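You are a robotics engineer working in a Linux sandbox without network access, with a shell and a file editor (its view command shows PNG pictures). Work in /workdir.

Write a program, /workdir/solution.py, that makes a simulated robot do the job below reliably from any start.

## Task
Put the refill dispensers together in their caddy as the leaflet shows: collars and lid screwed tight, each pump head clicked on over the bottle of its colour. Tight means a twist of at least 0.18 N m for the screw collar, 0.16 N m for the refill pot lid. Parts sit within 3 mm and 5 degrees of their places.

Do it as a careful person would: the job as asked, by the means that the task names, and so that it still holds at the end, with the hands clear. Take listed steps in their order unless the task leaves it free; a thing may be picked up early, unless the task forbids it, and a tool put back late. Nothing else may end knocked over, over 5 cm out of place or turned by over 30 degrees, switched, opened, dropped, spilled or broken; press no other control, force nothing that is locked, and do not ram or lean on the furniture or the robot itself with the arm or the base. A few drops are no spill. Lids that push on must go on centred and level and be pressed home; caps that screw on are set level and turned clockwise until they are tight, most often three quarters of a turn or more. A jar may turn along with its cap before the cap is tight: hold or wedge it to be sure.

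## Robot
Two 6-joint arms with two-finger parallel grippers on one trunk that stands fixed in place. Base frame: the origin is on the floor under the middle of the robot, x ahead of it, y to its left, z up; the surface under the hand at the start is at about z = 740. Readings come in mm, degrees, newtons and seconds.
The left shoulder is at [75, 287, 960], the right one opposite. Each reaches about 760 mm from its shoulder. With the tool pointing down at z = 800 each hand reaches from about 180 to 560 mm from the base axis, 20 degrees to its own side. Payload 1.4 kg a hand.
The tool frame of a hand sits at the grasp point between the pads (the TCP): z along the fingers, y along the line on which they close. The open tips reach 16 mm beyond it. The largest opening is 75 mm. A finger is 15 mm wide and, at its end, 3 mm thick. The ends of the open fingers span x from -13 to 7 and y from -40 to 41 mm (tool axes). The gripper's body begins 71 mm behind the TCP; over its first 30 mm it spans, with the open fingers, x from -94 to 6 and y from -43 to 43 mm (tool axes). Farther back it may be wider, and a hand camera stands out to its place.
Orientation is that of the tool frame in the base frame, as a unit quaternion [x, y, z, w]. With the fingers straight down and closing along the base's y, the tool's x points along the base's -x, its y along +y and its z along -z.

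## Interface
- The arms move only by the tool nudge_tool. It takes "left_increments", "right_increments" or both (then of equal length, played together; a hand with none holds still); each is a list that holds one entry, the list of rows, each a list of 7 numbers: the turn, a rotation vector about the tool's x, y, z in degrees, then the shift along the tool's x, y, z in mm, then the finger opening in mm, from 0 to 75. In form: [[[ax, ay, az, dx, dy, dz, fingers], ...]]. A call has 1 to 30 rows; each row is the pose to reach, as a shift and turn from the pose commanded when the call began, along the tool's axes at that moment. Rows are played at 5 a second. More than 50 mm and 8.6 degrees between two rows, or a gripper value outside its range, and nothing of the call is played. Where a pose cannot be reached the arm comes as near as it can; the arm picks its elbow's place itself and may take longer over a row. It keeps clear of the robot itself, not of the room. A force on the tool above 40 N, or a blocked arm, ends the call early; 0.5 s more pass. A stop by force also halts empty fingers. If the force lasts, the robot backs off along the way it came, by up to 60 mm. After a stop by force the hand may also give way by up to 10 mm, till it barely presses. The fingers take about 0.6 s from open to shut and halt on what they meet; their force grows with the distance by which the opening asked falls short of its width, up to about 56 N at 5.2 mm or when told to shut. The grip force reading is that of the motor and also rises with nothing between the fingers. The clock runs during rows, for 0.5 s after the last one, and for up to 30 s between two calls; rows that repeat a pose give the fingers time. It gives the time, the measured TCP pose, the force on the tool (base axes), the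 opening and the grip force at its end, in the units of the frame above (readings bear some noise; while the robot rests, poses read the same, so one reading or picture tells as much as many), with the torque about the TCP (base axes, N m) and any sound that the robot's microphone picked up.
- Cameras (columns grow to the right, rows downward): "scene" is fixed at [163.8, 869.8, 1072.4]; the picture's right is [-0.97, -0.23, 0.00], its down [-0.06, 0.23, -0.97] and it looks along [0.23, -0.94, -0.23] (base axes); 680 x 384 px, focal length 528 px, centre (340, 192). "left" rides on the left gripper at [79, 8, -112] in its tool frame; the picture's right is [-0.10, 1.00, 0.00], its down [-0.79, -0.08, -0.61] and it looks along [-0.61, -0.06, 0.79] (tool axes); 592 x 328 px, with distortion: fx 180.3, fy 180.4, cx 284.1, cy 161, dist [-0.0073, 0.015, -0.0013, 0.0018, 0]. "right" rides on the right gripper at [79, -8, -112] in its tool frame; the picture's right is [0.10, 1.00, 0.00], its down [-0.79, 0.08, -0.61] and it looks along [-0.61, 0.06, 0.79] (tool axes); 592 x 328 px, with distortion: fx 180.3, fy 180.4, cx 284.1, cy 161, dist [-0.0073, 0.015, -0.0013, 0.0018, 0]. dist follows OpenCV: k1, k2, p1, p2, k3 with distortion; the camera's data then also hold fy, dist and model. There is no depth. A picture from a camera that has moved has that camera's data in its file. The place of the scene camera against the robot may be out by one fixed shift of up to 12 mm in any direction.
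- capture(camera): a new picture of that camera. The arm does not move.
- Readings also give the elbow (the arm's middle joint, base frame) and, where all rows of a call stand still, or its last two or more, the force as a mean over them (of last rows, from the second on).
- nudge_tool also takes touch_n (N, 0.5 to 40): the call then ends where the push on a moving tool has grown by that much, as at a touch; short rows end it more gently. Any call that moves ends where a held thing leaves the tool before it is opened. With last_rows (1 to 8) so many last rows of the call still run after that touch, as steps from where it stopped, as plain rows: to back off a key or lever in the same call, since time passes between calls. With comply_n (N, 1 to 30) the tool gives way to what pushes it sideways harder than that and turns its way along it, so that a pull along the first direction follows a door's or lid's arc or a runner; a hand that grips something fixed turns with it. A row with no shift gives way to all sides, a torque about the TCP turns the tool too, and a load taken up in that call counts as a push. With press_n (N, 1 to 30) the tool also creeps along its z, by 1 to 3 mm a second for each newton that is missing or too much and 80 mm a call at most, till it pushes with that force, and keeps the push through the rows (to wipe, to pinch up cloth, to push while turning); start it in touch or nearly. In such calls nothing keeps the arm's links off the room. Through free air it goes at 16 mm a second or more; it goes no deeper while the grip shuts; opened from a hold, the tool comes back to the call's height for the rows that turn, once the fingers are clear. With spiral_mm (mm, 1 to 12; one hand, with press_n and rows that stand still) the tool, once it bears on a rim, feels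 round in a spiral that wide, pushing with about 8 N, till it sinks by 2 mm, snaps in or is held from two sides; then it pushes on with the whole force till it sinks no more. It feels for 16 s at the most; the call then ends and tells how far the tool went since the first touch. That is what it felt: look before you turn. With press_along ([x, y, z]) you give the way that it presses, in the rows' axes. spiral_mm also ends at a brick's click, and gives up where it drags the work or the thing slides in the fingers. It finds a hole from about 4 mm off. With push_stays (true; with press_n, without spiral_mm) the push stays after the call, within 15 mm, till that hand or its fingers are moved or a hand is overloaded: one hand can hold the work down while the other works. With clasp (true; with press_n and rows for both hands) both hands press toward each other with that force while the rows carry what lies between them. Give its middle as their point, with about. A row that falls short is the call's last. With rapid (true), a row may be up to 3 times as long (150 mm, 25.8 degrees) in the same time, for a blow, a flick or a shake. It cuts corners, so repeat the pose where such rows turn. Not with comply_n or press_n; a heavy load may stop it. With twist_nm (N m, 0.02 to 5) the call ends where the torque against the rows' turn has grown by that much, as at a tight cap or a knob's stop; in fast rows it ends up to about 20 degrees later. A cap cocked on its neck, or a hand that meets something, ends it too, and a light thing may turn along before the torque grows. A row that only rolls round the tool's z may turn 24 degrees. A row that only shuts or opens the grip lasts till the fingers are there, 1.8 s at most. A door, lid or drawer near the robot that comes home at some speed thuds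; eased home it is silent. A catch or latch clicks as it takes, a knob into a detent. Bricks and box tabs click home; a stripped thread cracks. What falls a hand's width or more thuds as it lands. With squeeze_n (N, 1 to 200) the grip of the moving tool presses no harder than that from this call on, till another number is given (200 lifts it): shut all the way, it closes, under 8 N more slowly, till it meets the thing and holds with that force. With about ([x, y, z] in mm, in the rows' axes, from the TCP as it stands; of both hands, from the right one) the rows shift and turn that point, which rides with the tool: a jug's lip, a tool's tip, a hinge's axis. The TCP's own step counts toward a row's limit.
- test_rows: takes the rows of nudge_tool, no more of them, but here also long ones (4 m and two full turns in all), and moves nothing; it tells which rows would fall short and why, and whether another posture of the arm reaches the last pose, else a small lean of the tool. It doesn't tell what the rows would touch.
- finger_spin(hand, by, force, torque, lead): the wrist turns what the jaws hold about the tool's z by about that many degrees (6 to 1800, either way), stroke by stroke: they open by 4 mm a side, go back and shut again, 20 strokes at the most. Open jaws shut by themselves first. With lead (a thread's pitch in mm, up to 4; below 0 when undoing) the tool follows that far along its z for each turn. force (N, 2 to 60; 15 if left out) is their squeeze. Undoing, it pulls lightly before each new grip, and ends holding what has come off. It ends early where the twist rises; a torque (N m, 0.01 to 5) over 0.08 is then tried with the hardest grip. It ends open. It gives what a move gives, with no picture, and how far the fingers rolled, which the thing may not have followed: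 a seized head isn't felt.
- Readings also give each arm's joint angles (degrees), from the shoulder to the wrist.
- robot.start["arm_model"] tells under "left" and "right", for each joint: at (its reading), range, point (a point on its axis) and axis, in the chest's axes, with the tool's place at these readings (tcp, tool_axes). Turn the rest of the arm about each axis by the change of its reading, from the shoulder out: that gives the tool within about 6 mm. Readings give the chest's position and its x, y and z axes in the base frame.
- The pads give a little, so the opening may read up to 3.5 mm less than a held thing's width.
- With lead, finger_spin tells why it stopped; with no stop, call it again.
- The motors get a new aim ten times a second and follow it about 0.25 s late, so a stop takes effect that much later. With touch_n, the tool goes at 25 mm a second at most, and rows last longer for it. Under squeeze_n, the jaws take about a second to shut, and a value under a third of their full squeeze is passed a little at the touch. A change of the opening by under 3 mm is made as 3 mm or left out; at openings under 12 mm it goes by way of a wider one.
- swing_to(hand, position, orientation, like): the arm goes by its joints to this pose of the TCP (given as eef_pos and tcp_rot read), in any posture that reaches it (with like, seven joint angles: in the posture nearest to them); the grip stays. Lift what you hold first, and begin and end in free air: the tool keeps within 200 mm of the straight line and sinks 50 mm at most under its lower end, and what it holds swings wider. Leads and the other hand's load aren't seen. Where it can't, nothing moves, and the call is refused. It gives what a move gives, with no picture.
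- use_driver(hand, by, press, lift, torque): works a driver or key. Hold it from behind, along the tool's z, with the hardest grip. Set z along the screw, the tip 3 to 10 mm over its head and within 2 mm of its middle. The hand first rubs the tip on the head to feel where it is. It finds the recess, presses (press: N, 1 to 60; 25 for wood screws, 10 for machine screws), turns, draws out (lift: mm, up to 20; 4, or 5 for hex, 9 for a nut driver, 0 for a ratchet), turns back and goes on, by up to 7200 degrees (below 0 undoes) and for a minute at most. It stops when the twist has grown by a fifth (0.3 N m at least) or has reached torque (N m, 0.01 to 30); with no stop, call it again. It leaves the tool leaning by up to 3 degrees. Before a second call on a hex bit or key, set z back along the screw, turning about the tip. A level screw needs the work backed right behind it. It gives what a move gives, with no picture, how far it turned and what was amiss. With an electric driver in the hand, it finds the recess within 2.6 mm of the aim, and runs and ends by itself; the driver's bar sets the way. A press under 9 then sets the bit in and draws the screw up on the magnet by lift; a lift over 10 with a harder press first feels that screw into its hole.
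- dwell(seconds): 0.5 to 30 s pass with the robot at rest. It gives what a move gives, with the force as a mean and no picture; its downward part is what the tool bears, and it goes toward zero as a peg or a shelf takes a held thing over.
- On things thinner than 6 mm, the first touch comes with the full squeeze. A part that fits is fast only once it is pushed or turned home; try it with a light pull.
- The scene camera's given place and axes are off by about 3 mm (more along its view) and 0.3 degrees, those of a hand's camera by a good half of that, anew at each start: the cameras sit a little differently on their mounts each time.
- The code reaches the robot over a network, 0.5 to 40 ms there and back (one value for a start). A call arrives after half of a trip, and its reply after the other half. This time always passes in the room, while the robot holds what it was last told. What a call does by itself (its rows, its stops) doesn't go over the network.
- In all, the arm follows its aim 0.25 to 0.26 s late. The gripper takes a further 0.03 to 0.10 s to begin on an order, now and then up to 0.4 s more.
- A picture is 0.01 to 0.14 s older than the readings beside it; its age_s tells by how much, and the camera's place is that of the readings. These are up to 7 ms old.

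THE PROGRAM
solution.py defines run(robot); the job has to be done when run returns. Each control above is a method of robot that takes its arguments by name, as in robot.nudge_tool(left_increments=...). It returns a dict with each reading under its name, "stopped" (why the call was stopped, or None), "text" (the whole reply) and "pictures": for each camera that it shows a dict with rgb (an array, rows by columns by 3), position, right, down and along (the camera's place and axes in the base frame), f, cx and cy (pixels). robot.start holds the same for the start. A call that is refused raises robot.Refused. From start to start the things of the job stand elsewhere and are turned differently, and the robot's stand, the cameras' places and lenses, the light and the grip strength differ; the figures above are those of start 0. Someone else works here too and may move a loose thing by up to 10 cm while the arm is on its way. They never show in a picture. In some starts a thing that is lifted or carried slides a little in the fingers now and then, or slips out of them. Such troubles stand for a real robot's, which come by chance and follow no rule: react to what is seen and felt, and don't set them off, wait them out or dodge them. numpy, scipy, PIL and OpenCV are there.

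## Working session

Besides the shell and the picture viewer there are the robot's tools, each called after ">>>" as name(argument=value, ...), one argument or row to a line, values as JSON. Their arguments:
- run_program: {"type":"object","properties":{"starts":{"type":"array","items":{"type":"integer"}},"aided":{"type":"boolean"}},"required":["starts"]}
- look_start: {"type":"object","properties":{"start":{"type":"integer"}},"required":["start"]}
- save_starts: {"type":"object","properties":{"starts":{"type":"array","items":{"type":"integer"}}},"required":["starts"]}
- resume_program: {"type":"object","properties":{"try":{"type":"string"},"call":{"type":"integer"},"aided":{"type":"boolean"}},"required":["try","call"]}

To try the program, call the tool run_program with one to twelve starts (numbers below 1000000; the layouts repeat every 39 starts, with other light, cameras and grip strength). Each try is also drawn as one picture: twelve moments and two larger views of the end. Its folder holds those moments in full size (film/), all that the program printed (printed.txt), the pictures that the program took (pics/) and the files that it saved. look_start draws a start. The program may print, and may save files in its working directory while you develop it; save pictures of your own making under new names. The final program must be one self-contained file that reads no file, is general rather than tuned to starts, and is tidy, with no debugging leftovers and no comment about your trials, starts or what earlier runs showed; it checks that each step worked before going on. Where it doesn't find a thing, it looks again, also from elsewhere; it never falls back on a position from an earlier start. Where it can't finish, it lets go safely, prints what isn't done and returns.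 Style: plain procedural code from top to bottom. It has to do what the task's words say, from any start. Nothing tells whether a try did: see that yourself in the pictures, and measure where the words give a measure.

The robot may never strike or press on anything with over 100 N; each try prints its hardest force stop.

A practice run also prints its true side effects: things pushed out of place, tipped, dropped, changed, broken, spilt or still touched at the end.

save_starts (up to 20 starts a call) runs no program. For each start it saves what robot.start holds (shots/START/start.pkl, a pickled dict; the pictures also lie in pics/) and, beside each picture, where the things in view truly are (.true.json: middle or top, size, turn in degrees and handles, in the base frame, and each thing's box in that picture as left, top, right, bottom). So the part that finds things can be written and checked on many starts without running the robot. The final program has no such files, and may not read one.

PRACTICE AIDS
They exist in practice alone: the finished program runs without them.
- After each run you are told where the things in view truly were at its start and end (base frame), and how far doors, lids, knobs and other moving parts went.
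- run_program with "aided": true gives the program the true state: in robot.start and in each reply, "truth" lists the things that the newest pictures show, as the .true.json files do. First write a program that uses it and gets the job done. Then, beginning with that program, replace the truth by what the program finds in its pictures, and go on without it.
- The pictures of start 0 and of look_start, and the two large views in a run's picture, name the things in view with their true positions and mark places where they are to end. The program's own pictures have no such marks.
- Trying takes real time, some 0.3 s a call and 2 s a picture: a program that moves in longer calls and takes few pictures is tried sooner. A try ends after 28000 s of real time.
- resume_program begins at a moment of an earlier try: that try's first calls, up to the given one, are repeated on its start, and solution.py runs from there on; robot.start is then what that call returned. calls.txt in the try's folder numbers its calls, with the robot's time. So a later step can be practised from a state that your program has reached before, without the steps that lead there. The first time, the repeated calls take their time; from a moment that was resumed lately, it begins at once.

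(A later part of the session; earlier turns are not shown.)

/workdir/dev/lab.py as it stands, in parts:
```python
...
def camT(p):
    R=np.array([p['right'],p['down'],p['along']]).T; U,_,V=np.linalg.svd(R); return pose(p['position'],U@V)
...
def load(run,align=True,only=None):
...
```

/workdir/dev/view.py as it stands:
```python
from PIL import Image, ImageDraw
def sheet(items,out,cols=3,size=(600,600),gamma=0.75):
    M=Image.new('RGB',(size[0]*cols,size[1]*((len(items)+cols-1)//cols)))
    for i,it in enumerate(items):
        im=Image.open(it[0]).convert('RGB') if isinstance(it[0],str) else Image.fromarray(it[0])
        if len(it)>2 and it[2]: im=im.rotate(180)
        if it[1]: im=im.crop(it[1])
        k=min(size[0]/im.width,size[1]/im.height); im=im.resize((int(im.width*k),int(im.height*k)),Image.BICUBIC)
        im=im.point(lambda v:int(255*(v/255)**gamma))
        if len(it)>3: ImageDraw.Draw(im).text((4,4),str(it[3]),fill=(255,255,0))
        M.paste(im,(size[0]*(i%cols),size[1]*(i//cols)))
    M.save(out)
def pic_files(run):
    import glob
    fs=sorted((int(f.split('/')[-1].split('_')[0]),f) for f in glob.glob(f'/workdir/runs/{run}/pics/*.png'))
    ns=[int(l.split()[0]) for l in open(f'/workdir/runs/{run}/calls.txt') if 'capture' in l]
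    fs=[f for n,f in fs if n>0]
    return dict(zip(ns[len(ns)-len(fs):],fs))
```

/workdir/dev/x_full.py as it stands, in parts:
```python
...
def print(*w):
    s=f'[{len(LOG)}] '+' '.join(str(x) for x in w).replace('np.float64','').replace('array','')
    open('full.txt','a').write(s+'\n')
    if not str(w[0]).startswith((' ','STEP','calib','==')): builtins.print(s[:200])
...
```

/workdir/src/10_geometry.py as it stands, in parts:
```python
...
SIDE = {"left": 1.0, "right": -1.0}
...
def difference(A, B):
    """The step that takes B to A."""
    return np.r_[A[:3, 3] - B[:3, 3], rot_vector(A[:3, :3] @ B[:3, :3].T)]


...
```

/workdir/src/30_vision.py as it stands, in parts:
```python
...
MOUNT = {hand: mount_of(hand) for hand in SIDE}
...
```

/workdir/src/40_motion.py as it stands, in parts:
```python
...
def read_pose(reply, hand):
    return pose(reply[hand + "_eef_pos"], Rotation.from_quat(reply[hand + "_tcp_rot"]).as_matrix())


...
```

```bash
cd /workdir; export OMP_NUM_THREADS=1 OPENBLAS_NUM_THREADS=1; cat > tmp/osc.py <<'E'
exec(open('/workdir/dev/lab.py').read())
for run in sys.argv[1:]:
    D=pickle.load(open(f'/workdir/runs/{run}/log.pkl','rb')); last=D['start']; R=[]
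    for l in D['log']:
        if l['call']=='capture':
            h=l['args']['camera']; C=camT(l['pictures'][h]); d=difference(C,read_pose(last,h)@MOUNT[h]); d=np.r_[d[:3]@C[:3,:3],d[3:]@C[:3,:3]]
            R.append((l['n'],h,d,np.delete(last[h+'_joint angles'],2)))
        else: last=l
    for h in SIDE:
        m=np.median([r[2] for r in R if r[1]==h],0)
        print(run,h,np.median([np.abs(r[2]-m) for r in R if r[1]==h],0))
        for n,hh,d,q in R:
            if hh==h and (np.linalg.norm((d-m)[:3])>.6 or np.linalg.norm((d-m)[3:])>.3): print('   ',n,(d-m).round(1),q)
E
python3 tmp/osc.py 026_start44 026_start65 026_start49 026_start69 026_start39
```

```text
026_start44 left [0.29 0.26 0.27 0.04 0.03 0.04]
    4 [ 0.5  0.2  0.4 -0.1 -0.1 -0.1] [-24.9   6.7 101.3  62.1  90.   -0.1]
    12 [-0.3 -0.5 -0.5  0.  -0.   0. ] [41.9 10.4 97.  57.2 90.  -0.1]
    34 [-0.1 -0.3 -0.6 -0.   0.  -0. ] [32.5 35.  71.2 63.  89.5  3.5]
    36 [-1.2 -0.5 -0.6  0.1 -0.  -0. ] [ 42.1  19.6  97.9  43.3  98.2 -47.2]
    38 [-0.4  0.2 -0.7  0.1 -0.   0. ] [ 12.2  29.6  83.1  60.2  54.8 -45.6]
    44 [ 0.5  0.8 -0.1 -0.  -0.1  0. ] [22.7 22.4 94.4 44.2 80.9 54. ]
    64 [-0.2 -0.7 -0.3 -0.1 -0.   0. ] [32.8 32.3 83.8 50.9 89.8  4.1]
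    94 [-0.7  1.   0.8 -0.  -0.  -0.1] [-21.6  23.6 109.9  45.9  90.5  81.2]
    96 [-0.7  1.   0.7 -0.  -0.1 -0.1] [-21.7  27.8 112.8  39.1  90.5  82. ]
    99 [-0.5  1.2  0.9  0.  -0.1 -0.1] [-21.6  29.6 114.   36.4  90.3  81.3]
    101 [-0.7  0.8  1.2 -0.  -0.1  0. ] [-21.6  26.9 112.6  40.9  90.3  81.3]
    160 [-1.3 -0.5 -0.5 -0.  -0.   0. ] [ 45.6  20.6  95.3  54.7  77.2 -48.4]
    162 [-1.1 -0.3 -0.5  0.1  0.1  0. ] [ 45.8  23.5 103.3  43.   77.2 -48.4]
    165 [-1.3 -0.3 -0.5  0.   0.1  0.1] [ 45.8  25.5 105.9  38.4  77.  -48.4]
    176 [-0.7 -0.5 -0.2  0.   0.   0.1] [ 45.6  23.5 103.   43.9  76.8 -49. ]
    180 [ 0.3  0.4  0.7 -0.  -0.  -0.1] [-0.5 56.7 50.4 60.3 99.3 40.2]
    186 [ 0.2  0.6  0.6  0.  -0.  -0. ] [-0.9 59.2 56.7 51.6 99.3 39.6]
    188 [ 0.3  0.5  0.7  0.  -0.1  0. ] [-0.9 58.1 54.1 55.7 99.3 39.6]
    191 [-1.4 -0.2 -0.2  0.1  0.   0. ] [ 37.4  13.5 104.6  53.8  76.8 -56.4]
    193 [-1.2 -0.4 -0.4  0.  -0.  -0. ] [ 37.6  16.9 112.8  41.5  76.8 -56.4]
    196 [-1.  -0.3 -0.5  0.1 -0.   0. ] [ 37.5  19.1 115.5  36.7  76.3 -57. ]
    210 [-1.2 -0.2 -0.6  0.   0.   0. ] [ 37.5  16.8 112.6  42.4  76.3 -57.1]
    486 [-0.8 -0.3 -0.7  0.1 -0.   0. ] [ 44.9  18.6  97.7  51.9  82.8 -28.6]
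    572 [ 0.   0.6  0.6 -0.   0.  -0. ] [26.3 36.  76.  66.9 89.7 61.6]
    592 [-0.7 -0.3 -0.3  0.1  0.  -0. ] [ 45.   19.4  97.7  51.6  83.  -28.6]
    593 [-0.7 -0.4 -0.2  0.1  0.  -0. ] [ 45.   19.4  97.7  51.6  83.  -28.6]
    596 [-0.2  0.5  0.8 -0.  -0.1 -0. ] [ 30.7  16.2 109.1  53.4  89.7 100.3]
    607 [-0.3  0.8  0.7 -0.  -0.  -0. ] [ 30.6  16.8 106.1  57.3  89.7  93.5]
    610 [-0.4  0.1 -0.8  0.1  0.  -0.1] [59.5 60.5 44.7 48.2 89.5  3.6]
026_start44 right [0.33 0.28 0.21 0.04 0.04 0.03]
    19 [-0.5 -0.5 -0.2 -0.1 -0.   0.1] [-24.8   6.9 101.   62.3  90.   -0.1]
    21 [-0.5  0.  -0.4 -0.   0.1  0. ] [-15.1  28.8  72.5  58.3  89.8   0.2]
    55 [ 0.6  0.3  0.4  0.1  0.  -0.1] [ 27.6  44.6  57.3  64.8  55.  -40.7]
    57 [ 0.3  0.3  0.5 -0.1  0.1 -0.1] [ 53.2  34.1  75.4  47.7  97.7 -47.4]
    83 [ 0.3  0.6  0.9  0.  -0.1  0.1] [  55.5   47.4   79.4   56.    75.6 -112.1]
    89 [ 0.6  0.  -0.1 -0.  -0.1 -0.1] [56.7 29.6 86.5 47.4 89.1  4.9]
    321 [ 0.7  0.6  0.7  0.1 -0.1  0. ] [ 36.2  32.6 101.8  42.1  96.5 -75.3]
    323 [ 0.7  0.5  0.5  0.  -0.   0.1] [ 36.5  36.8 104.4  35.7  96.5 -75.6]
    332 [ 0.7  0.1  0.4 -0.  -0.  -0. ] [ 36.3  38.6 104.8  33.7  96.7 -75.8]
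    334 [ 0.7  0.4  0.6  0.  -0.1  0.1] [ 36.2  36.  103.6  38.   96.7 -75.7]
    337 [-0.5 -0.5  0.1  0.1  0.  -0. ] [40.5 29.5 84.4 66.3 83.3 52.8]
    339 [-0.6 -0.4  0.1  0.   0.   0. ] [40.5 29.5 84.4 66.3 83.3 52.8]
    342 [-0.3 -0.7  0.1 -0.1  0.   0. ] [40.7 31.3 88.2 60.9 83.1 52.9]
    350 [-0.5 -0.4  0.1 -0.   0.  -0. ] [40.8 31.4 85.  64.8 83.5 52.7]
    353 [ 0.1  0.7  0.8  0.1 -0.  -0. ] [ 56.1  18.3 103.3  53.2  88.8 -94. ]
    389 [-0.5  0.5  0.6  0.1  0.   0. ] [-15.7  24.6 122.5  26.2  67.7 100.1]
    391 [-0.8  1.1  0.6  0.1  0.1  0.1] [-16.1  30.5 124.1  19.1  67.8  99.8]
    400 [-0.7  0.5  0.5  0.  -0.  -0. ] [-15.9  32.9 123.9  17.1  67.5  99.8]
    402 [-0.8  0.5  0.6 -0.  -0.   0.1] [-15.7  29.2 123.3  22.   67.5  99.8]
    406 [ 0.2  0.8  0.5  0.  -0.  -0. ] [ 68.8  30.4  87.5  57.7 111.3 -81.9]
    408 [ 0.2  0.8  0.5  0.  -0.  -0. ] [ 68.8  30.4  87.5  57.7 111.3 -81.9]
    411 [ 0.2  0.9  0.7  0.1 -0.  -0. ] [ 69.2  32.7  90.8  52.7 111.5 -82.1]
    419 [0.4 0.9 0.6 0.  0.  0. ] [ 68.9  32.1  88.3  56.3 110.7 -81.5]
    421 [ 0.4  0.5  1.  -0.  -0.1  0. ] [ 59.6  29.7  86.8  58.1  89.4 -94.7]
    481 [-0.4  0.4 -0.6  0.   0.1 -0.1] [ 19.1  18.5 137.8 -16.4 102.3  20.9]
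    489 [ 0.6  0.6 -0.   0.1 -0.   0. ] [ 57.8  18.8 103.7  14.4  93.7  10.6]
    498 [ 0.6  0.4  0.3 -0.  -0.1 -0.1] [ 58.5  21.2 107.1   8.7  94.2  10.9]
    509 [ 0.1  0.8  0.6  0.  -0.1 -0. ] [ 62.3  43.5  64.3  67.1  89.3 -95.4]
    614 [ 0.6 -0.4 -0.1 -0.1 -0.1 -0. ] [ 22.   24.9 114.5  36.6  89.7 -39.3]
    616 [ 0.8 -0.2  0.1 -0.1 -0.1 -0. ] [ 22.4  30.2 115.9  30.3  89.7 -38.7]
    625 [ 0.6  0.2  0.   0.1 -0.1 -0. ] [ 22.3  31.6 116.9  27.6  89.7 -38.9]
    658 [-0.6 -0.3 -0.2 -0.   0.1  0. ] [43.3 26.  89.1 60.9 88.4 50.2]
    664 [-0.6 -0.  -0.2  0.   0.   0. ] [43.6 26.3 88.8 61.1 88.8 50.1]
    691 [-0.6  0.2 -0.2  0.1  0.1  0.1] [  2.7  21.7 129.   18.6  93.4  31.3]
    705 [ 0.5  0.9  0.9  0.1 -0.1 -0. ] [ 56.   30.5  80.1  64.3  81.4 -85.7]
    707 [ 0.3  0.9  0.9  0.1 -0.  -0.1] [ 56.1  30.5  80.1  64.3  81.4 -85.7]
    713 [ 0.4  0.9  0.9  0.1 -0.  -0.1] [ 56.3  31.5  79.1  64.8  81.4 -85.4]
    720 [ 0.3  0.8  0.9  0.1 -0.1 -0.1] [ 56.5  31.5  82.   61.2  81.4 -85.1]
    732 [ 0.5  0.8  0.4  0.1 -0.1  0. ] [ 56.1  31.1  79.7  64.6  81.  -85.5]
    738 [ 0.4  0.5  0.7  0.1 -0.   0. ] [ 56.2  31.1  79.8  64.7  81.2 -85.5]
    744 [ 0.3  0.5  0.9  0.  -0.   0.1] [ 56.3  31.5  79.   65.   81.3 -85.1]
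    750 [ 0.6  0.6  0.8  0.  -0.1 -0.1] [ 56.4  31.2  79.9  64.2  81.4 -85.2]
    756 [ 0.5  0.5  0.9 -0.  -0.1 -0. ] [ 56.4  31.3  79.7  64.6  81.4 -85.1]
    764 [ 0.8 -0.1  0.2 -0.  -0.  -0. ] [ 28.8  31.5 110.2  28.4  84.9 -33.3]
    785 [ 0.5 -0.5  0.3 -0.   0.  -0. ] [ 30.6  38.4 104.2  33.3  89.5 -31.6]
    789 [ 0.5  0.8  0.8  0.1 -0.  -0.1] [ 58.9  31.4  79.2  64.5  89.1 -79.1]
    791 [ 0.5  0.8  0.8  0.1 -0.  -0.1] [ 58.9  31.4  79.2  64.5  89.1 -79.1]
    797 [ 0.4  0.9  0.6  0.1  0.  -0.1] [ 58.9  32.4  78.9  64.7  89.3 -79.6]
    803 [ 0.6  0.8  0.8 -0.  -0.   0. ] [ 59.   32.2  79.5  63.8  89.4 -79.6]
    809 [ 0.6  0.8  0.7  0.1 -0.   0. ] [ 58.9  32.2  79.2  63.9  89.1 -79.8]
    815 [ 0.4  0.8  0.8  0.1 -0.  -0. ] [ 58.9  32.4  79.   64.3  89.3 -79.8]
    821 [ 0.2  0.8  0.4  0.1  0.  -0. ] [ 58.9  32.1  79.3  64.1  89.3 -79.7]
    827 [ 0.3  0.5  0.7  0.  -0.1 -0. ] [ 58.8  32.5  78.9  64.5  89.3 -79.6]
    835 [ 0.4  0.1  0.5 -0.   0.  -0.1] [ 30.4  35.9 103.1  37.   89.5 -31.5]
    845 [-0.6 -0.1 -0.1  0.1  0.   0. ] [ 26.3  22.4 108.2  41.1 100.2  73.4]
    857 [-0.6  0.1 -0.5  0.   0.   0. ] [ 15.9  13.7 121.   31.8  96.5  39.1]
    859 [ 0.5 -0.4 -0.2 -0.  -0.1  0. ] [ 15.8  11.7 123.3  31.1  83.3 -29.3]
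    861 [-0.7  0.5  0.3  0.1 -0.  -0. ] [  6.8  21.1 120.7  34.2  89.5  80.8]
    863 [-0.7  0.5  0.3  0.   0.1  0. ] [  6.5  26.2 123.   27.   89.7  81.3]
    872 [-1.3  0.4  0.   0.1  0.1  0. ] [  6.9  27.9 123.6  24.6  89.7  82.1]
    874 [-0.8  0.3  0.2  0.1  0.   0.2] [  6.9  24.2 122.6  29.6  89.8  82. ]
    878 [-0.1 -0.7 -0.  -0.1 -0.   0.1] [48.2 37.7 69.8 67.8 89.1 54.4]
    924 [ 0.4  0.3  0.6 -0.  -0.  -0.1] [ 31.4  29.8 113.7  31.9  89.1 -72.4]
    934 [ 0.6  0.5  0.6  0.1 -0.1  0. ] [ 30.6  27.4 110.8  37.6  89.4 -65.5]
    936 [0.6 0.4 0.5 0.1 0.1 0. ] [ 30.9  32.  112.8  31.2  89.4 -66. ]
    945 [ 0.4  0.3  0.7  0.1 -0.   0. ] [ 31.2  33.3 113.5  29.1  89.5 -66.2]
    976 [-0.5 -0.3 -0.   0.   0.  -0. ] [48.  36.7 72.4 66.8 88.6 61.3]
    988 [-0.4 -0.5 -0.  -0.1 -0.1  0.1] [47.8 37.  71.9 67.2 88.6 61.3]
    997 [ 0.2  0.5  0.6  0.   0.  -0. ] [ 30.6  30.9 111.9  33.2  89.4 -66.6]
    1003 [ 0.6  0.1  0.1  0.  -0.   0. ] [55.9 40.7 63.7 58.7 89.2  4.5]
    1007 [-0.9  0.3 -0.1  0.1  0.   0. ] [ 24.2  21.4 109.6  40.6 100.3  73.7]
    1011 [ 0.8  0.4  0.4  0.1 -0.  -0. ] [ 30.2  27.6 110.4  37.5  88.8 -66.2]
    1013 [ 1.   0.1  0.4 -0.  -0.1 -0.1] [ 30.7  32.4 112.   31.8  89.2 -65.2]
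    1024 [ 0.7  0.3  0.5 -0.  -0.1 -0. ] [ 30.9  30.7 111.8  33.6  89.5 -64.9]
    1029 [-0.7 -0.2 -0.1 -0.1  0.   0.1] [47.9 36.2 72.3 66.8 88.8 61.2]
    1035 [-0.7 -0.4 -0.2  0.   0.1  0. ] [48.  37.  72.2 67.  88.6 61.2]
    1059 [-0.6 -0.3 -0.   0.   0.1  0.1] [48.1 37.  71.9 66.9 88.7 61.1]
    1074 [ 0.7  0.5  0.5  0.1 -0.1 -0. ] [ 30.7  31.2 111.6  32.9  89.5 -64.6]
026_start65 left [0.28 0.22 0.18 0.03 0.04 0.03]
    4 [-0.5  0.2  0.3 -0.   0.   0.1] [-25.    6.5 101.4  62.2  90.2   0.1]
    14 [ 0.6  0.  -0.3 -0.1 -0.1 -0.1] [ 40.3   5.  104.2  70.7  90.1   0.1]
    36 [ 0.3 -0.9 -0.2 -0.  -0.  -0. ] [ 38.5  25.7  89.8  47.6  97.9 -51.2]
    38 [-0.  -0.4 -0.5 -0.1  0.1 -0. ] [ 10.7  35.4  73.6  64.5  55.1 -47. ]
    68 [ 0.2 -0.6 -0.7 -0.1 -0.   0.1] [ 31.2  53.5  63.1  64.   81.7 -84.8]
    70 [ 0.3 -0.9 -1.3 -0.1  0.1 -0. ] [ 31.5  55.7  67.1  57.7  81.7 -85. ]
    73 [ 0.4 -0.9 -1.1 -0.1 -0.1  0. ] [ 31.6  56.8  67.8  56.   81.5 -85.3]
    75 [ 0.3 -0.6 -1.1 -0.   0.   0. ] [ 31.6  56.7  66.6  59.3  81.5 -85.4]
    83 [ 0.3 -0.4 -0.4 -0.1 -0.  -0.1] [ 51.8  21.  101.3  47.4  89.4   0.7]
    87 [-0.8  0.1 -0.2  0.  -0.   0. ] [-9.  31.7 96.3 49.5 96.5 57.4]
    89 [-1.  -0.  -0.1  0.1  0.1  0. ] [-9.4 35.2 99.3 43.  96.4 57.4]
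    92 [-1.  -0.1  0.   0.  -0.1  0. ] [ -9.1  36.7 100.2  40.7  96.6  57.4]
    94 [-1.1 -0.1 -0.1 -0.   0.1  0. ] [-9.  34.7 99.  44.7 96.7 57.5]
    112 [ 0.2  0.6  0.2  0.1 -0.1 -0. ] [ 5.5 39.1 66.5 63.4 90.4  0.7]
    128 [-0.3  0.6  0.2  0.1  0.1 -0. ] [55.6 49.8 56.6 71.  94.6 53.4]
    150 [-1.1  0.1  0.   0.1  0.1 -0. ] [-15.1  35.4  85.5  48.2  99.3  36.9]
    152 [-0.8  0.  -0.  -0.  -0.1  0. ] [-15.4  38.3  89.3  41.7  99.5  36.9]
    161 [-1.2 -0.  -0.   0.  -0.   0.1] [-15.3  39.8  89.8  40.3  99.7  36.9]
    163 [-1.3  0.2  0.1  0.   0.1 -0. ] [-15.2  38.3  87.9  44.1  99.6  36.9]
    166 [ 0.3 -0.6 -0.7 -0.   0.  -0. ] [ 53.   28.5  83.   57.5  79.9 -37.3]
    168 [ 0.4 -0.4 -0.9 -0.  -0.   0.1] [ 53.1  31.8  91.   46.1  79.9 -37.3]
    172 [ 0.6 -0.5 -0.6 -0.1 -0.   0. ] [ 53.3  33.4  93.8  41.5  80.  -37.2]
    183 [ 0.2 -0.9 -0.8 -0.1  0.1  0. ] [ 53.4  31.2  91.5  46.5  80.3 -37.2]
    202 [ 0.7 -0.5 -0.8 -0.1 -0.  -0.1] [ 47.   19.4  97.   54.2  78.6 -43.2]
    204 [ 0.6 -0.7 -0.5 -0.1 -0.   0. ] [ 47.1  22.4 105.3  42.2  78.7 -43.3]
    206 [ 0.4 -0.6 -0.6 -0.1  0.  -0. ] [ 47.5  24.3 107.9  37.5  78.7 -43.2]
    215 [ 0.6 -0.8 -0.7 -0.1 -0.  -0. ] [ 47.3  22.4 104.3  44.1  78.6 -43.4]
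    447 [ 0.7 -0.4 -0.1 -0.1 -0.1  0. ] [51.2 28.3 84.2 56.2 89.3  0.3]
    451 [-0.6  0.2  0.   0.   0.   0. ] [ 56.9  24.   87.5  66.4 100.7  75.5]
    453 [-0.5  0.4  0.1  0.   0.1 -0. ] [-21.2  26.1  89.   54.   90.6   0.9]
    465 [ 0.5 -0.3 -0.3 -0.  -0.   0.1] [62.8 58.  36.6 47.5 89.5  0.3]
    480 [ 0.5 -0.  -0.5  0.  -0.  -0. ] [ 51.3  12.8 102.9  52.9  89.3   0.5]
    486 [-0.7  0.1  0.1  0.1  0.  -0. ] [-21.3  25.9  89.2  54.2  90.1   0.3]
    488 [-0.6 -0.   0.1  0.   0.2  0. ] [-10.9  49.1  60.6  46.   90.    0.2]
026_start65 right [0.14 0.19 0.19 0.03 0.04 0.03]
    55 [-0.6  0.1  0.6  0.1  0.1  0.1] [ 25.1  57.2  34.4  83.1  56.6 -40.3]
    57 [-0.6  0.5  0.4 -0.  -0.  -0. ] [ 48.9  48.8  52.1  65.4  98.9 -49.3]
    63 [-0.1 -0.1  0.6 -0.   0.   0. ] [ 37.1  48.4  77.   27.3  69.4 -27.4]
    297 [-0.1  0.3 -0.6  0.   0.1  0. ] [  5.   10.5 115.9  19.9  92.5   4.2]
    336 [-0.7  0.8  0.2  0.   0.  -0. ] [ 27.3  46.8  76.9  61.   91.2 -87.6]
    338 [-1.1  0.3  0.1 -0.   0.1  0.1] [ 27.5  50.4  79.6  55.2  91.2 -87.7]
    341 [-0.8  0.2  0.3 -0.1  0.   0.1] [ 27.3  51.8  80.4  53.2  91.2 -87.9]
    343 [-0.6  0.4  0.3  0.   0.   0. ] [ 27.2  49.8  79.4  56.4  91.2 -87.9]
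    355 [ 0.3 -0.7 -0.3 -0.  -0.1 -0.1] [34.6 24.6 99.1 61.4 90.6 38. ]
    364 [ 0.4 -0.4 -0.3 -0.1 -0.1 -0. ] [34.7 24.  97.1 64.5 90.6 38. ]
    367 [-1.1  0.1  0.2 -0.   0.   0.1] [ 46.1  14.6 109.9  60.4  90.9 -94.5]
    426 [-0.2  0.3  0.6  0.   0.1  0. ] [  7.2  54.3  56.3  42.3  68.2 -30.1]
    432 [ 0.5 -0.   0.4  0.1 -0.1 -0. ] [  7.4  54.1  57.1  41.8  68.5 -29.8]
    434 [-0.6  0.2  0.4  0.1  0.1  0.1] [  3.9  72.9  34.4  53.5  51.5 -53.6]
    436 [ 0.1  0.1  0.8 -0.  -0.   0. ] [  3.9  78.6  30.5  52.   51.2 -53.8]
    440 [-0.2 -0.4  0.7 -0.  -0.   0.1] [  4.   80.2  31.2  49.8  51.3 -53.7]
    442 [-0.3  0.   0.7  0.   0.   0.1] [  3.9  80.   28.   54.9  51.3 -53.8]
    444 [-0.1  0.2  0.6 -0.   0.   0.1] [ 42.2  -0.6 135.8   6.4  80.2  -9.3]
    499 [ 0.2 -0.6 -0.1 -0.  -0.1 -0.1] [-0.8 24.1 97.2 63.5 91.3  4.4]
026_start49 left [0.27 0.45 0.39 0.04 0.04 0.03]
    4 [-0.7  0.9  0.5  0.   0.  -0. ] [-24.7   6.6 101.6  61.8  90.2   0.1]
    6 [-0.5  0.2  0.5  0.   0.1 -0. ] [-15.1  28.7  72.9  58.1  89.9   0. ]
    34 [ 0.3 -0.4 -0.5 -0.1  0.1 -0.1] [44.9 55.  35.5 80.1 87.2  3.6]
    36 [-1.  -1.2 -1.   0.   0.  -0. ] [ 52.1  52.1  45.3  64.7  95.3 -49.1]
    38 [-0.4 -0.2 -1.6  0.   0.  -0.1] [ 28.4  57.5  35.7  79.1  52.9 -41. ]
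    40 [ 0.3 -0.1 -0.7 -0.   0.  -0. ] [ 45.   16.3 105.9  18.5  87.3   3.6]
    44 [-0.   0.9  0.  -0.   0.  -0. ] [37.5 57.3 36.3 68.7 79.2 56.4]
    63 [-0.4 -0.5 -1.4  0.   0.1  0. ] [ 40.1  51.4  70.5  26.6  65.6 -27.4]
    65 [ 0.5 -0.5 -0.7 -0.  -0.   0. ] [45.  44.8 67.7 43.5 87.   3.5]
    92 [-0.4 -0.9 -0.7 -0.  -0.   0. ] [ 14.7  29.5 100.9  50.6  87.6 -71.4]
    94 [-0.5 -0.9 -0.7  0.  -0.1  0.1] [ 14.7  34.  102.4  44.9  87.6 -71.3]
    97 [-0.6 -1.  -1.2  0.1  0.   0.1] [ 14.8  35.3 103.5  42.4  87.9 -72. ]
    99 [-0.6 -0.7 -0.9  0.1 -0.  -0. ] [ 14.8  33.2 102.2  46.5  87.9 -72. ]
    101 [-0.1  0.8  0.4  0.   0.   0. ] [ 33.1  23.8 109.7  47.8  87.5  48.8]
    103 [ 0.3  0.9  0.4  0.1 -0.1 -0. ] [ 33.3  23.9 109.5  47.9  87.5  49.1]
    105 [ 0.   1.   0.5 -0.  -0.1  0.1] [ 33.5  25.9 111.1  43.9  87.5  49.3]
    115 [-0.3  0.8  0.3  0.   0.   0. ] [ 33.6  24.  109.5  47.4  87.8  49.2]
    117 [-0.3  0.7  0.3  0.  -0.1  0.1] [ 33.6  25.7 111.4  43.5  87.7  49.4]
    127 [ 0.1  1.2  0.4  0.  -0.1 -0. ] [ 33.5  23.6 109.9  46.9  88.1  49.2]
    129 [-0.1  0.6  0.4  0.  -0.  -0. ] [ 33.9  25.5 111.7  43.1  88.1  49.5]
    143 [-0.3  0.6  0.4 -0.1 -0.1 -0. ] [ 33.9  24.3 110.8  45.6  88.2  49.6]
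    154 [ 0.3  0.5  0.2 -0.  -0.1  0. ] [19.8 59.6 50.  65.1 89.2 18.6]
    156 [-0.   0.8  0.3  0.  -0.1  0. ] [50.3 53.9 49.5 74.2 93.2 65.6]
    158 [-0.4  0.8  0.5  0.   0.   0.1] [50.3 53.6 54.8 69.7 93.2 65.7]
    161 [ 0.1  0.3  0.6 -0.1 -0.  -0. ] [50.7 53.9 57.4 66.2 93.5 65.9]
    171 [-0.2  0.8  0.5  0.  -0.  -0. ] [50.5 53.5 53.  71.2 93.6 66.2]
    184 [-0.4 -0.3 -0.9  0.1 -0.  -0. ] [ 49.3  30.6  80.9  56.   80.4 -24.2]
    186 [-0.5 -0.9 -1.3  0.1 -0.   0.1] [ 49.6  32.9  89.2  44.9  80.3 -24.3]
    193 [-0.1 -0.3 -1.2  0.1 -0.  -0. ] [ 49.8  34.4  91.5  40.7  80.4 -24.3]
    206 [ 0.1 -0.8 -0.8  0.  -0.1 -0. ] [ 49.7  32.5  89.2  45.7  80.6 -24.3]
    219 [-0.3 -0.4 -1.1 -0.1  0.   0. ] [ 40.8   8.7 112.8  34.2  70.4 -27.7]
    221 [-0.5 -0.7 -1.1  0.   0.   0. ] [ 41.1  13.  120.9  21.2  70.5 -27.7]
    228 [ 0.  -0.4 -1.  -0.  -0.  -0.1] [ 41.1  15.4 123.3  16.   70.1 -28.6]
< truncated lines 199-239 >
....  -0.  -0.   0. ] [41.6 37.5 72.7 71.8 85.3 29.9]
    541 [ 0.4 -0.7  0.1 -0.  -0.1 -0. ] [41.6 39.  74.4 69.7 84.7 30.7]
    544 [-1.2  1.   1.3 -0.   0.1  0. ] [ 53.7  22.2  99.6  54.1  88.4 -98.8]
    583 [-1.1 -0.1 -0.1  0.1 -0.1  0.1] [ -3.7  66.1  43.3  54.1 116.6  63.8]
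    585 [-0.9 -0.1 -0.4  0.1 -0.1 -0. ] [ -3.8  68.6  46.2  49.  116.8  63.7]
    593 [-0.3  0.7  0.9  0.   0.   0. ] [ 53.4  28.7  84.7  52.6  82.5 -31.6]
    597 [ 0.8  0.5  0.5  0.1 -0.1 -0. ] [-12.8  71.4  33.4  62.4  60.9 -71. ]
    599 [ 0.3  1.   0.7  0.1  0.  -0. ] [-13.6  73.1  37.2  56.2  60.4 -71.4]
    603 [ 0.5  0.4  1.2 -0.1 -0.1 -0. ] [ 53.5  29.3  83.7  53.   81.8 -32. ]
    607 [-1.1 -0.2 -0.3  0.1 -0.1  0.1] [ -5.9  72.1  29.6  63.3 109.4  61.7]
    612 [ 0.3  0.9  1.3  0.   0.  -0. ] [ 53.4  28.8  84.6  52.4  82.3 -31.8]
    620 [ 0.5  0.3  0.6  0.  -0.1 -0.1] [ 53.4  29.1  84.3  52.8  82.2 -32.2]
    624 [ 0.4  0.3  0.4 -0.1  0.  -0. ] [-12.9  70.9  33.3  63.1  60.6 -72.8]
    628 [-0.2  0.7  1.   0.   0.1  0. ] [ 53.5  29.   84.4  52.6  81.7 -32. ]
    632 [-1.4  0.2 -0.5  0.   0.   0.1] [  0.7  59.3  60.1  38.5 131.4  64.3]
    634 [-1.4  0.3 -0.3  0.   0.   0. ] [  0.9  62.9  62.3  33.  131.8  63.9]
    643 [-1.4  0.3 -0.2  0.   0.   0.1] [  0.9  64.   62.6  31.5 131.7  63.9]
    645 [-0.9 -0.2 -0.3  0.  -0.   0. ] [  1.   62.2  62.3  34.6 131.7  64. ]
    648 [ 0.3  0.5  1.   0.1 -0.  -0.1] [ 49.6   6.8 123.9   1.4  74.5 -15.2]
    654 [ 0.1  0.3  1.3 -0.  -0.  -0. ] [ 49.2   6.3 124.9   0.6  74.4 -15.4]
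    656 [ 0.3  0.3  0.8 -0.   0.  -0. ] [ 49.6   6.5 124.9   0.7  74.4 -15.4]
    665 [0.4 0.6 1.1 0.  0.1 0. ] [ 49.5   9.7 128.1  -5.5  74.  -15.7]
    678 [ 0.5  0.1  0.9 -0.   0.1  0. ] [ 49.5   7.7 126.5  -1.8  74.  -14.9]
    680 [-0.9  0.8  0.9  0.  -0.1 -0.1] [ 60.2  30.9  86.6  58.2  88.1 -99.1]
    727 [-1.4 -0.7 -0.  -0.1  0.   0.1] [-27.2  37.9 101.8  50.9  72.6  46.7]
    729 [-1.  -0.5  0.4 -0.1 -0.  -0. ] [-28.   41.8 104.7  44.2  72.   47.9]
    737 [-0.   0.6  1.2 -0.   0.1 -0.1] [ 53.4  28.1  85.5  52.2  81.8 -31.8]
    741 [-1.3 -1.   0.   0.   0.1 -0. ] [-27.4  37.6 102.4  50.4  72.4  47.4]
    743 [-1.1 -0.6 -0.1 -0.1 -0.   0.1] [-28.3  41.5 104.8  44.1  71.9  48.2]
    751 [ 0.1  0.6  0.9 -0.  -0.   0.1] [ 53.8  28.3  85.3  52.1  82.  -31.5]
    757 [-0.7 -0.8 -0.3 -0.   0.  -0.1] [-14.6  32.4 112.5  31.4  89.3  13.7]
    765 [ 0.3  0.4  1.   0.   0.  -0. ] [ 53.6  28.   85.1  52.3  82.2 -31.6]
    770 [ 0.   1.   0.7  0.1 -0.1  0. ] [   3.3   14.9  135.3   20.5  103.2 -110.9]
    772 [-0.   0.9  0.8  0.   0.   0. ] [   2.8   20.4  139.6    9.8  102.7 -116.4]
    779 [-0.3  0.6  1.  -0.   0.  -0. ] [ 53.6  27.8  84.9  52.4  82.3 -32.1]
    781 [-0.2 -0.2 -0.6 -0.1  0.   0. ] [-10.7  12.3 122.1  29.1  89.2   0.2]
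    783 [-0.7 -0.9 -0.1  0.1 -0.   0.1] [-18.9  32.  105.5  44.1  85.4  32.9]
    785 [-0.9 -0.6 -0.2 -0.  -0.   0. ] [-19.5  36.1 107.8  38.2  85.1  33.6]
    793 [ 0.2  0.7  1.  -0.   0.   0. ] [ 53.6  28.   85.3  52.3  82.  -31.7]
    797 [-1.1 -0.3  0.  -0.  -0.  -0. ] [-18.9  23.5 116.7  35.   89.6  58.5]
    799 [-1.  -0.7 -0.1 -0.  -0.   0. ] [-19.6  28.4 119.2  28.2  89.2  58.9]
026_start69 left [0.29 0.42 0.53 0.05 0.04 0.03]
    4 [-1.2  0.7  0.6 -0.1  0.   0. ] [-25.    6.7 100.8  62.6  90.1  -0.1]
    6 [-0.6  0.1  0.5 -0.1 -0.1  0. ] [-15.1  28.5  73.   58.3  89.8  -0.2]
    16 [-0.6  0.6  0.2 -0.   0.1  0. ] [  0.    0.8 108.3  70.8  90.    0. ]
    36 [-0.2 -1.3 -0.4  0.  -0.1 -0. ] [ 42.9  43.3  62.   58.2  97.4 -51.9]
    38 [ 0.3  0.  -1.2  0.1  0.  -0. ] [ 19.   59.9  31.2  82.   55.  -43.9]
    42 [-0.8  0.3  0.7 -0.   0.   0. ] [ 51.9  54.5  40.6  78.  123.5  44.8]
    44 [-0.9  0.4  0.5 -0.1  0.1 -0.1] [27.3 46.8 56.5 60.4 81.1 52.8]
    67 [-0.5  0.2  0.7 -0.  -0.1  0. ] [ 36.1  62.   47.9  53.2 102.   34.6]
    69 [-0.7  0.2  0.7  0.   0.   0. ] [ 36.5  64.3  51.9  47.2 102.4  34.8]
    72 [-0.5  0.4  0.4 -0.  -0.   0.1] [ 36.4  65.4  52.5  45.6 102.2  35. ]
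    74 [-0.4  0.4  0.5  0.   0.1 -0. ] [ 36.3  65.4  50.8  49.7 102.2  35.1]
    76 [ 0.4 -0.8 -1.2  0.1 -0.  -0.1] [ 46.8  63.1  53.4  49.9  74.7 -38.2]
    115 [ 0.   0.1 -0.7  0.1  0.  -0. ] [ 13.6  31.2 104.3  42.1  84.  -46.2]
    117 [-0.8  0.4  0.5 -0.1  0.1 -0. ] [ 39.   25.6 106.7  44.4  94.1  39.8]
    125 [-0.8  0.4  0.6 -0.1  0.   0. ] [ 42.9  27.  103.8  46.1  93.6  44.7]
    127 [-0.5  0.5  0.2 -0.1 -0.   0. ] [ 43.1  27.4 103.7  46.1  93.6  44.8]
    130 [-0.5  0.4  0.7 -0.1  0.1  0. ] [ 45.7  24.1 109.8  38.5  99.4  46.9]
    144 [-0.7  0.4  0.5 -0.  -0.   0.1] [ 43.1  27.1 101.3  49.5  93.6  45. ]
    146 [-0.4  0.4  0.3 -0.1  0.   0. ] [11.  33.5 76.4 60.  89.8  1.2]
    156 [-0.3  0.3  0.6  0.  -0.   0.1] [ 9.8 41.3 83.  43.1 86.9 -9.4]
    158 [ 0.3 -0.7 -0.8  0.  -0.1 -0.1] [ 59.1  58.4  40.5  68.9  81.8 -26.8]
    160 [ 0.4 -0.7 -0.8  0.1 -0.1 -0. ] [ 59.2  58.   46.6  64.1  81.8 -26.8]
    164 [ 0.1 -0.8 -1.1  0.   0.1 -0.1] [ 59.4  57.6  50.8  59.5  81.7 -27. ]
    173 [ 0.1 -0.8 -0.7  0.1  0.  -0. ] [ 59.3  57.   45.5  65.   81.7 -27.2]
    175 [-0.5  0.4  0.5 -0.   0.   0. ] [-3.1 34.7 75.1 60.6 89.9  0.8]
    177 [-0.5  0.5  0.4 -0.1  0.   0. ] [-4.2 39.6 79.2 48.2 91.6  7.3]
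    179 [-0.8  0.4  0.5 -0.   0.1 -0. ] [-4.3 42.5 83.2 41.8 92.   8. ]
    183 [-1.   0.2  0.4 -0.1  0.1  0.1] [-4.3 43.4 84.5 39.4 92.4  8.5]
    185 [-1.2  0.6  1.  -0.1  0.1  0.1] [-4.3 41.8 82.3 43.7 92.4  8.5]
    187 [ 0.3 -0.8 -0.8  0.1 -0.1 -0. ] [ 55.8  39.5  66.2  62.8  81.3 -31.6]
    189 [ 0.1 -0.4 -0.8  0.1 -0.1  0. ] [ 56.   41.2  75.8  51.4  81.3 -31.5]
    191 [ 0.1 -0.8 -0.6  0.1  0.  -0. ] [ 56.2  42.3  79.   46.8  81.5 -31.3]
    204 [-0.  -0.8 -0.8  0.   0.1 -0.1] [ 56.3  41.7  76.1  50.9  81.8 -31. ]
    207 [ 0.3 -1.  -0.7 -0.   0.1 -0. ] [ 56.3  42.3  79.   46.4  81.7 -30.9]
    220 [ 0.2 -0.7 -0.7  0.1 -0.  -0.1] [ 56.2  41.8  74.7  52.1  82.  -30.5]
    222 [-0.4  0.   0.5 -0.   0.   0. ] [11.6 42.7 66.7 47.7 89.5  0.4]
    235 [ 0.2 -0.8 -0.9  0.  -0.  -0.1] [ 46.9  18.  101.5  38.9  69.3 -36.3]
    237 [ 0.2 -0.6 -0.7 -0.  -0.1 -0. ] [ 46.9  21.6 109.4  26.7  69.4 -36.2]
    241 [ 0.2 -0.8 -0.8  0.1 -0.  -0.1] [ 47.3  23.7 112.   21.5  69.8 -36.1]
    254 [ 0.4 -0.6 -1.2  0.  -0.  -0. ] [ 47.1  22.  110.2  26.   69.8 -36.2]
    261 [ 0.2 -0.4 -1.2  0.1 -0.1 -0. ] [ 47.2  23.5 112.2  21.3  69.9 -35.9]
    275 [ 0.1 -1.1 -1.1 -0.  -0.  -0. ] [ 47.5  21.4 109.5  26.8  70.1 -35.8]
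026_start69 right [0.18 0.25 0.3  0.04 0.05 0.05]
    47 [-0.4  0.2  0.4 -0.2  0.1 -0. ] [34.6 59.6 28.1 77.6 89.5  2.5]
    49 [ 0.2 -0.9 -0.3 -0.  -0.   0.1] [26.  37.  72.5 48.4 81.3 53.8]
    53 [-0.2  0.3  0.7  0.   0.1  0.1] [ 35.3   3.1 121.8  11.1  90.4   3. ]
    55 [ 0.   0.   0.8 -0.  -0.1 -0.1] [ 17.   44.6  58.1  64.8  55.1 -43.1]
    57 [-0.4  0.9  0.6 -0.  -0.2 -0.1] [ 42.9  34.2  76.5  47.2  98.1 -49.8]
    85 [-0.7  0.4  0.5 -0.1 -0.1 -0.1] [ 33.2  33.9  97.4  41.3  83.1 -57.5]
    87 [-0.8  0.8  0.7  0.  -0.  -0.1] [ 33.6  37.9  99.8  34.6  83.1 -57.4]
    90 [-0.9  0.7  0.6 -0.1 -0.1 -0.1] [ 33.7  39.5 100.4  32.4  83.5 -57.3]
    92 [-0.7  0.7  0.8 -0.  -0.1 -0.1] [ 33.7  38.3 100.1  35.9  83.4 -57.3]
    102 [-0.1 -0.2  0.8 -0.1 -0.  -0.1] [58.5 51.2 52.8 33.2 89.8  2.7]
    282 [ 0.2 -0.6 -0.5 -0.   0.1  0.1] [-9.3 41.6 71.6 48.5 91.6  6.8]
    286 [ 0.1 -0.4 -0.6  0.   0.   0.1] [-9.  41.9 73.7 45.8 91.8  6.8]
    389 [ 0.4 -0.5 -0.1 -0.   0.   0. ] [  2.5  27.4 123.2  -4.2  92.3   5.5]
    411 [-0.2  0.2  0.6 -0.  -0.  -0.1] [ 30.  -12.1 138.1  21.5  80.3 -14.2]
    413 [-1.4  0.4  0.3 -0.  -0.1 -0.1] [ 42.1   3.6 122.6  49.6  89.  -94.8]
    449 [-1.3  0.4  0.1  0.  -0.1 -0. ] [  19.6   32.5  103.6   37.6   96.9 -107.1]
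    451 [-1.   0.8  0.4  0.  -0.1 -0. ] [  19.7   36.9  105.6   31.4   97.  -107.3]
    456 [-1.3  0.5  0.5  0.  -0.1 -0.1] [  19.6   38.8  105.9   29.2   97.  -107.5]
    458 [-1.4  0.6  0.2  0.  -0.1 -0.1] [  19.6   36.1  105.2   33.    97.  -107.5]
    480 [-1.4  0.2  0.4 -0.  -0.1 -0.1] [ 50.6  11.1 114.   50.8  89.6 -95.1]
    516 [ 0.1 -0.6 -0.3 -0.   0.1  0.1] [-6.6 62.4 36.8 52.  90.6  2.2]
    549 [-1.6  0.   0.3  0.1 -0.1 -0.1] [ 57.2  19.6 102.4  53.9  89.2 -96.5]
    587 [-0.1 -0.5 -0.5  0.1 -0.   0. ] [  2.4  27.8 110.1  38.6  90.   38.1]
    589 [-0.  -0.6 -0.7  0.   0.1  0. ] [  2.1  32.1 112.6  31.9  90.   38. ]
    597 [-0.6  0.2  1.  -0.1 -0.   0. ] [ 42.5   1.6 120.4  34.3  74.2 -33.9]
    601 [-1.   0.3  0.7 -0.1 -0.  -0.1] [ 18.8  19.3 125.   31.1  97.2 -94.9]
    603 [-1.   1.1  0.5  0.  -0.1 -0. ] [ 19.1  25.3 126.5  24.1  97.6 -92.2]
    612 [-0.8  0.8  0.5 -0.1 -0.2 -0.1] [ 19.   27.5 126.5  22.   97.4 -92.6]
    614 [-1.   0.9  0.3  0.  -0.1 -0.1] [ 19.   23.8 126.   26.8  97.4 -92.7]
    616 [-1.6  0.   0.1  0.  -0.1 -0.1] [  45.9   -4.4  126.2   51.1   96.5 -112.2]
    618 [-2.1  0.3  0.   0.1 -0.  -0.1] [  45.6   -4.4  126.2   51.1   96.5 -113.4]
    621 [-1.7  0.1  0.3  0.  -0.1 -0. ] [  45.8   -3.1  129.2   46.8   96.5 -113.3]
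    636 [-1.9  0.3  0.1  0.1 -0.1 -0.2] [  46.4   -5.9  125.9   52.3   96.7 -111.6]
    641 [-0.9 -0.  -0.9  0.2  0.   0. ] [ 10.5  72.8  33.1  65.2 134.7  84.4]
    643 [-1.1 -0.3 -0.9  0.1 -0.  -0.1] [ 10.5  74.9  37.   57.7 134.6  81.9]
    651 [-0.5  0.4  0.7  0.  -0.  -0.1] [ 42.4   1.9 120.   34.4  74.4 -33.8]
    656 [-1.3 -0.3 -0.9  0.1  0.  -0.1] [  8.3  70.5  35.1  63.9 126.6  80.2]
    658 [-0.6  0.  -1.1  0.2 -0.1 -0. ] [  8.3  75.9  32.3  61.6 127.1  81. ]
    666 [-0.1  0.2  0.6 -0.1 -0.1 -0.1] [ 42.7   2.  120.   34.4  74.1 -34. ]
    670 [-0.2 -0.3 -0.8  0.1 -0.1  0. ] [  7.6  45.1  72.8  27.6 114.1  36.4]
    675 [-1.1 -0.2 -0.9  0.1 -0.   0. ] [  8.2  73.1  29.8  67.4 126.9  82.1]
    680 [-0.6  0.3  0.9 -0.   0.  -0.1] [ 43.1   1.7 120.2  34.1  74.5 -33.6]
    684 [-0.2 -0.  -0.7  0.1 -0.   0.1] [  7.5  45.3  72.6  27.6 114.   36.3]
    689 [-0.7 -0.6 -0.8  0.1 -0.   0.1] [  8.3  72.9  30.2  67.  127.   82.1]
    694 [-0.4  0.3  0.8 -0.  -0.1 -0.1] [ 42.8   1.9 120.   34.5  74.5 -33.7]
    703 [-1.1 -0.2 -1.1  0.1 -0.   0.1] [  8.3  73.2  29.6  67.4 126.9  81.9]
    708 [-0.9  0.4  1.1 -0.1  0.  -0.1] [ 42.9   1.8 120.   34.2  74.4 -33.6]
    713 [-0.7 -0.4 -1.1  0.1 -0.  -0.1] [  8.3  70.3  34.9  64.3 126.8  80.6]
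    715 [-0.3  0.6 -0.9  0.1  0.   0.2] [  8.4  77.   30.9  63.2 127.4  82.4]
026_start39 left [0.44 0.18 0.15 0.05 0.05 0.04]
    4 [ 1.   0.   0.1 -0.1 -0.  -0. ] [-24.9   6.8 101.1  62.3  90.1  -0.2]
    12 [-0.8 -0.1 -0.3  0.1  0.   0. ] [41.8 10.6 96.9 57.2 89.8  0. ]
    14 [-0.7 -0.1 -0.2  0.1  0.1  0. ] [ 40.3   5.1 104.   70.7  89.9   0.1]
    34 [-0.7 -0.1 -0.2  0.1  0.   0. ] [ 36.6  14.6 100.9  52.5  88.9   2.3]
    36 [-1.3  0.6  0.   0.2 -0.1  0. ] [ 49.3   1.  120.4  38.9  98.7 -45.4]
    38 [-1.1  0.3 -0.3  0.2  0.   0. ] [ 10.7  12.3 107.2  56.1  54.  -53.7]
    40 [-0.4  0.3 -0.5 -0.  -0.1  0.1] [ 38.1 -36.3 149.5  24.5  90.3   3. ]
    44 [ 0.6  0.4 -0.  -0.1 -0.1 -0. ] [ 23.5   3.6 117.9  38.8  79.2  49.6]
    93 [-0.3 -0.6 -0.2 -0.1 -0.  -0. ] [ -3.1  14.8 130.7  33.7  89.4 -24.5]
    113 [-0.7 -0.  -0.2  0.   0.  -0. ] [  8.4  32.1  92.3  54.2  89.1 -35.3]
    115 [-0.8 -0.4  0.1  0.  -0.   0.1] [  8.3  35.3  96.1  47.4  88.6 -35.4]
    118 [-0.9 -0.1  0.1  0.1  0.1  0. ] [  8.   36.6  97.3  45.   88.4 -35.9]
    120 [-0.8 -0.3  0.  -0.   0.  -0.1] [  8.   34.8  95.5  49.1  88.4 -35.9]
    124 [ 0.5 -0.3  0.1 -0.1  0.   0.1] [46.5 43.9 72.2 62.1 87.8 49.1]
    171 [ 0.6 -0.2 -0.1 -0.1 -0.1 -0. ] [46.8 44.3 71.5 63.3 87.8 48.8]
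    173 [ 0.5  0.4 -0.1 -0.   0.  -0. ] [-17.   15.8 102.1  49.1  89.8   2.9]
    184 [-1.4  0.1  0.4  0.1 -0.1  0.1] [ 45.8  20.8  95.3  51.4  78.4 -39.9]
    186 [-1.2  0.4  0.   0.1 -0.  -0. ] [ 46.   24.1 102.7  40.   78.4 -39.8]
    189 [-1.4  0.3  0.2  0.2 -0.  -0. ] [ 46.2  26.5 105.2  35.5  78.3 -40. ]
    201 [-1.7  0.1  0.5  0.2  0.   0. ] [ 46.1  23.9 102.8  40.7  78.4 -40.4]
    203 [ 0.4 -0.1 -0.5  0.  -0.1 -0. ] [ 4.8 35.1 75.2 55.8 89.4  2. ]
    214 [-1.5  0.4  0.1  0.2 -0.1  0. ] [ 39.   12.3 106.2  49.8  77.3 -47.3]
    216 [-1.4  0.3  0.5  0.2 -0.1  0. ] [ 39.1  15.9 114.5  37.7  77.3 -47.4]
    218 [-1.2  0.7 -0.   0.2 -0.  -0.1] [ 39.4  18.4 116.5  33.2  77.2 -47.3]
    229 [-1.6  0.6  0.2  0.2 -0.1 -0.1] [ 38.8  15.4 114.4  38.9  76.9 -47.7]
    231 [ 0.1  0.1 -0.7 -0.1 -0.1  0.1] [ 62.3  35.5  77.4  36.5 114.9  40.4]
    338 [-1.3  1.8  1.4  0.2 -0.2 -0.1] [  62.8   64.1   44.5   69.8   88.3 -102.4]
    340 [-1.3  1.6  1.3  0.2 -0.1 -0.1] [  62.8   66.    48.8   63.7   88.3 -102.6]
    344 [-1.   1.6  1.3  0.2 -0.2 -0.2] [  62.7   67.3   48.5   62.6   88.2 -102.8]
    346 [-1.3  1.8  1.4  0.1 -0.1 -0.1] [  62.7   65.6   47.6   65.6   88.2 -102.8]
    371 [ 0.1  0.5  0.6  0.   0.1 -0. ] [47.1 42.8 66.7 69.6 88.6 49.3]
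    373 [ 1.1  0.9  0.8 -0.1 -0.1 -0.1] [45.6 33.1 83.3 61.9 88.6 98.9]
    407 [-1.  -0.2 -0.   0.   0.   0. ] [52.3 47.8 57.2 73.4 88.7 -2.5]
    409 [-0.4  0.1 -0.7  0.1 -0.1  0.1] [46.4 65.3 38.  37.5 88.7  1.3]
026_start39 right [0.29 0.17 0.17 0.05 0.04 0.05]
    19 [-0.2  0.2  0.6  0.   0.   0. ] [-25.    6.7 101.1  62.2  90.1  -0.2]
    21 [-0.2  0.5  0.4  0.   0.   0.2] [-15.1  28.1  73.5  57.8  90.1   0.1]
    29 [ 0.  -0.6 -0.2 -0.1  0.  -0.1] [ 40.2   5.2 103.9  70.9  89.7   0.1]
    47 [ 0.5 -0.3 -0.1 -0.1 -0.  -0.1] [56.1 45.2 53.  67.4 91.8  0.6]
    53 [ 0.7  0.3 -0.3 -0.1 -0.1 -0. ] [ 57.   -3.  127.3  11.3  93.2   1.2]
    55 [ 1.6  0.3  0.2  0.  -0.1 -0.2] [ 37.5  36.6  71.   59.9  57.2 -46.4]
    57 [ 1.2  0.4  0.1  0.  -0.2 -0. ] [ 65.   27.   86.8  43.5 100.7 -51.1]
    64 [ 0.6 -0.2 -0.2 -0.1 -0.1 -0.1] [56.6 40.4 69.1 53.8 92.1  0.6]
    81 [ 0.8 -0.2 -0.3 -0.  -0.1 -0.1] [57.6 31.  85.7 47.4 92.5  1.1]
    299 [-0.3  0.6  0.1  0.  -0.   0.1] [  7.4 -22.5 144.4  15.6  94.4   2. ]
    306 [-0.8  0.   0.2  0.1  0.1  0.1] [  4.6  17.  112.2  31.7  92.2  -0.4]
    332 [ 0.6  0.1 -0.2 -0.  -0.  -0.1] [58.7 40.  66.9 55.2 98.5 25.5]
    412 [ 1.1  0.1  0.1  0.  -0.1 -0.1] [ 24.4  53.3  65.6  56.5  92.3 -70. ]
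    414 [ 1.1  0.3  0.4  0.1 -0.2 -0.1] [ 24.6  56.   69.5  50.2  92.3 -70.1]
    423 [ 0.9 -0.1 -0.  -0.  -0.  -0.1] [ 24.5  57.4  69.7  48.5  92.4 -70. ]
    425 [ 1.  -0.3  0.2 -0.1 -0.1 -0. ] [ 24.4  55.4  69.   51.8  92.4 -70.1]
    442 [-0.6  0.4  0.1  0.1  0.1  0. ] [49.9 41.4 67.8 67.6 92.5 47.1]
    445 [ 1.1  0.9  0.5  0.2 -0.1 -0.1] [ 59.9  31.1  85.1  59.3  91.9 -99.3]
    496 [ 0.6 -0.2 -0.2 -0.1 -0.1 -0.1] [57.3 41.8 62.6 59.4 92.1  1.3]
    498 [-0.5  0.3  0.6  0.1 -0.   0.1] [ 1.8 31.  93.7 26.5 93.4  1. ]
    502 [ 0.3 -0.8  0.1 -0.2  0.  -0.1] [  2.5  51.   78.7  41.5  86.6 -50.6]
    510 [ 0.8 -0.2  0.  -0.  -0.1 -0.1] [57.4 42.7 61.2 60.4 92.1  1.1]
    514 [ 0.8 -0.3 -0.1 -0.  -0.  -0.1] [  2.7  47.3  76.7  48.7  85.9 -66.2]
    516 [ 0.8  0.1  0.2  0.  -0.  -0.1] [  2.9  50.4  79.7  42.8  85.6 -66.6]
    540 [-0.3  0.9  1.   0.2 -0.   0. ] [  1.   44.4  81.6  44.3 106.4  67.4]
    542 [-0.8  0.9  1.1  0.2  0.1  0.1] [  0.9  47.6  84.3  38.7 106.8  67.5]
```

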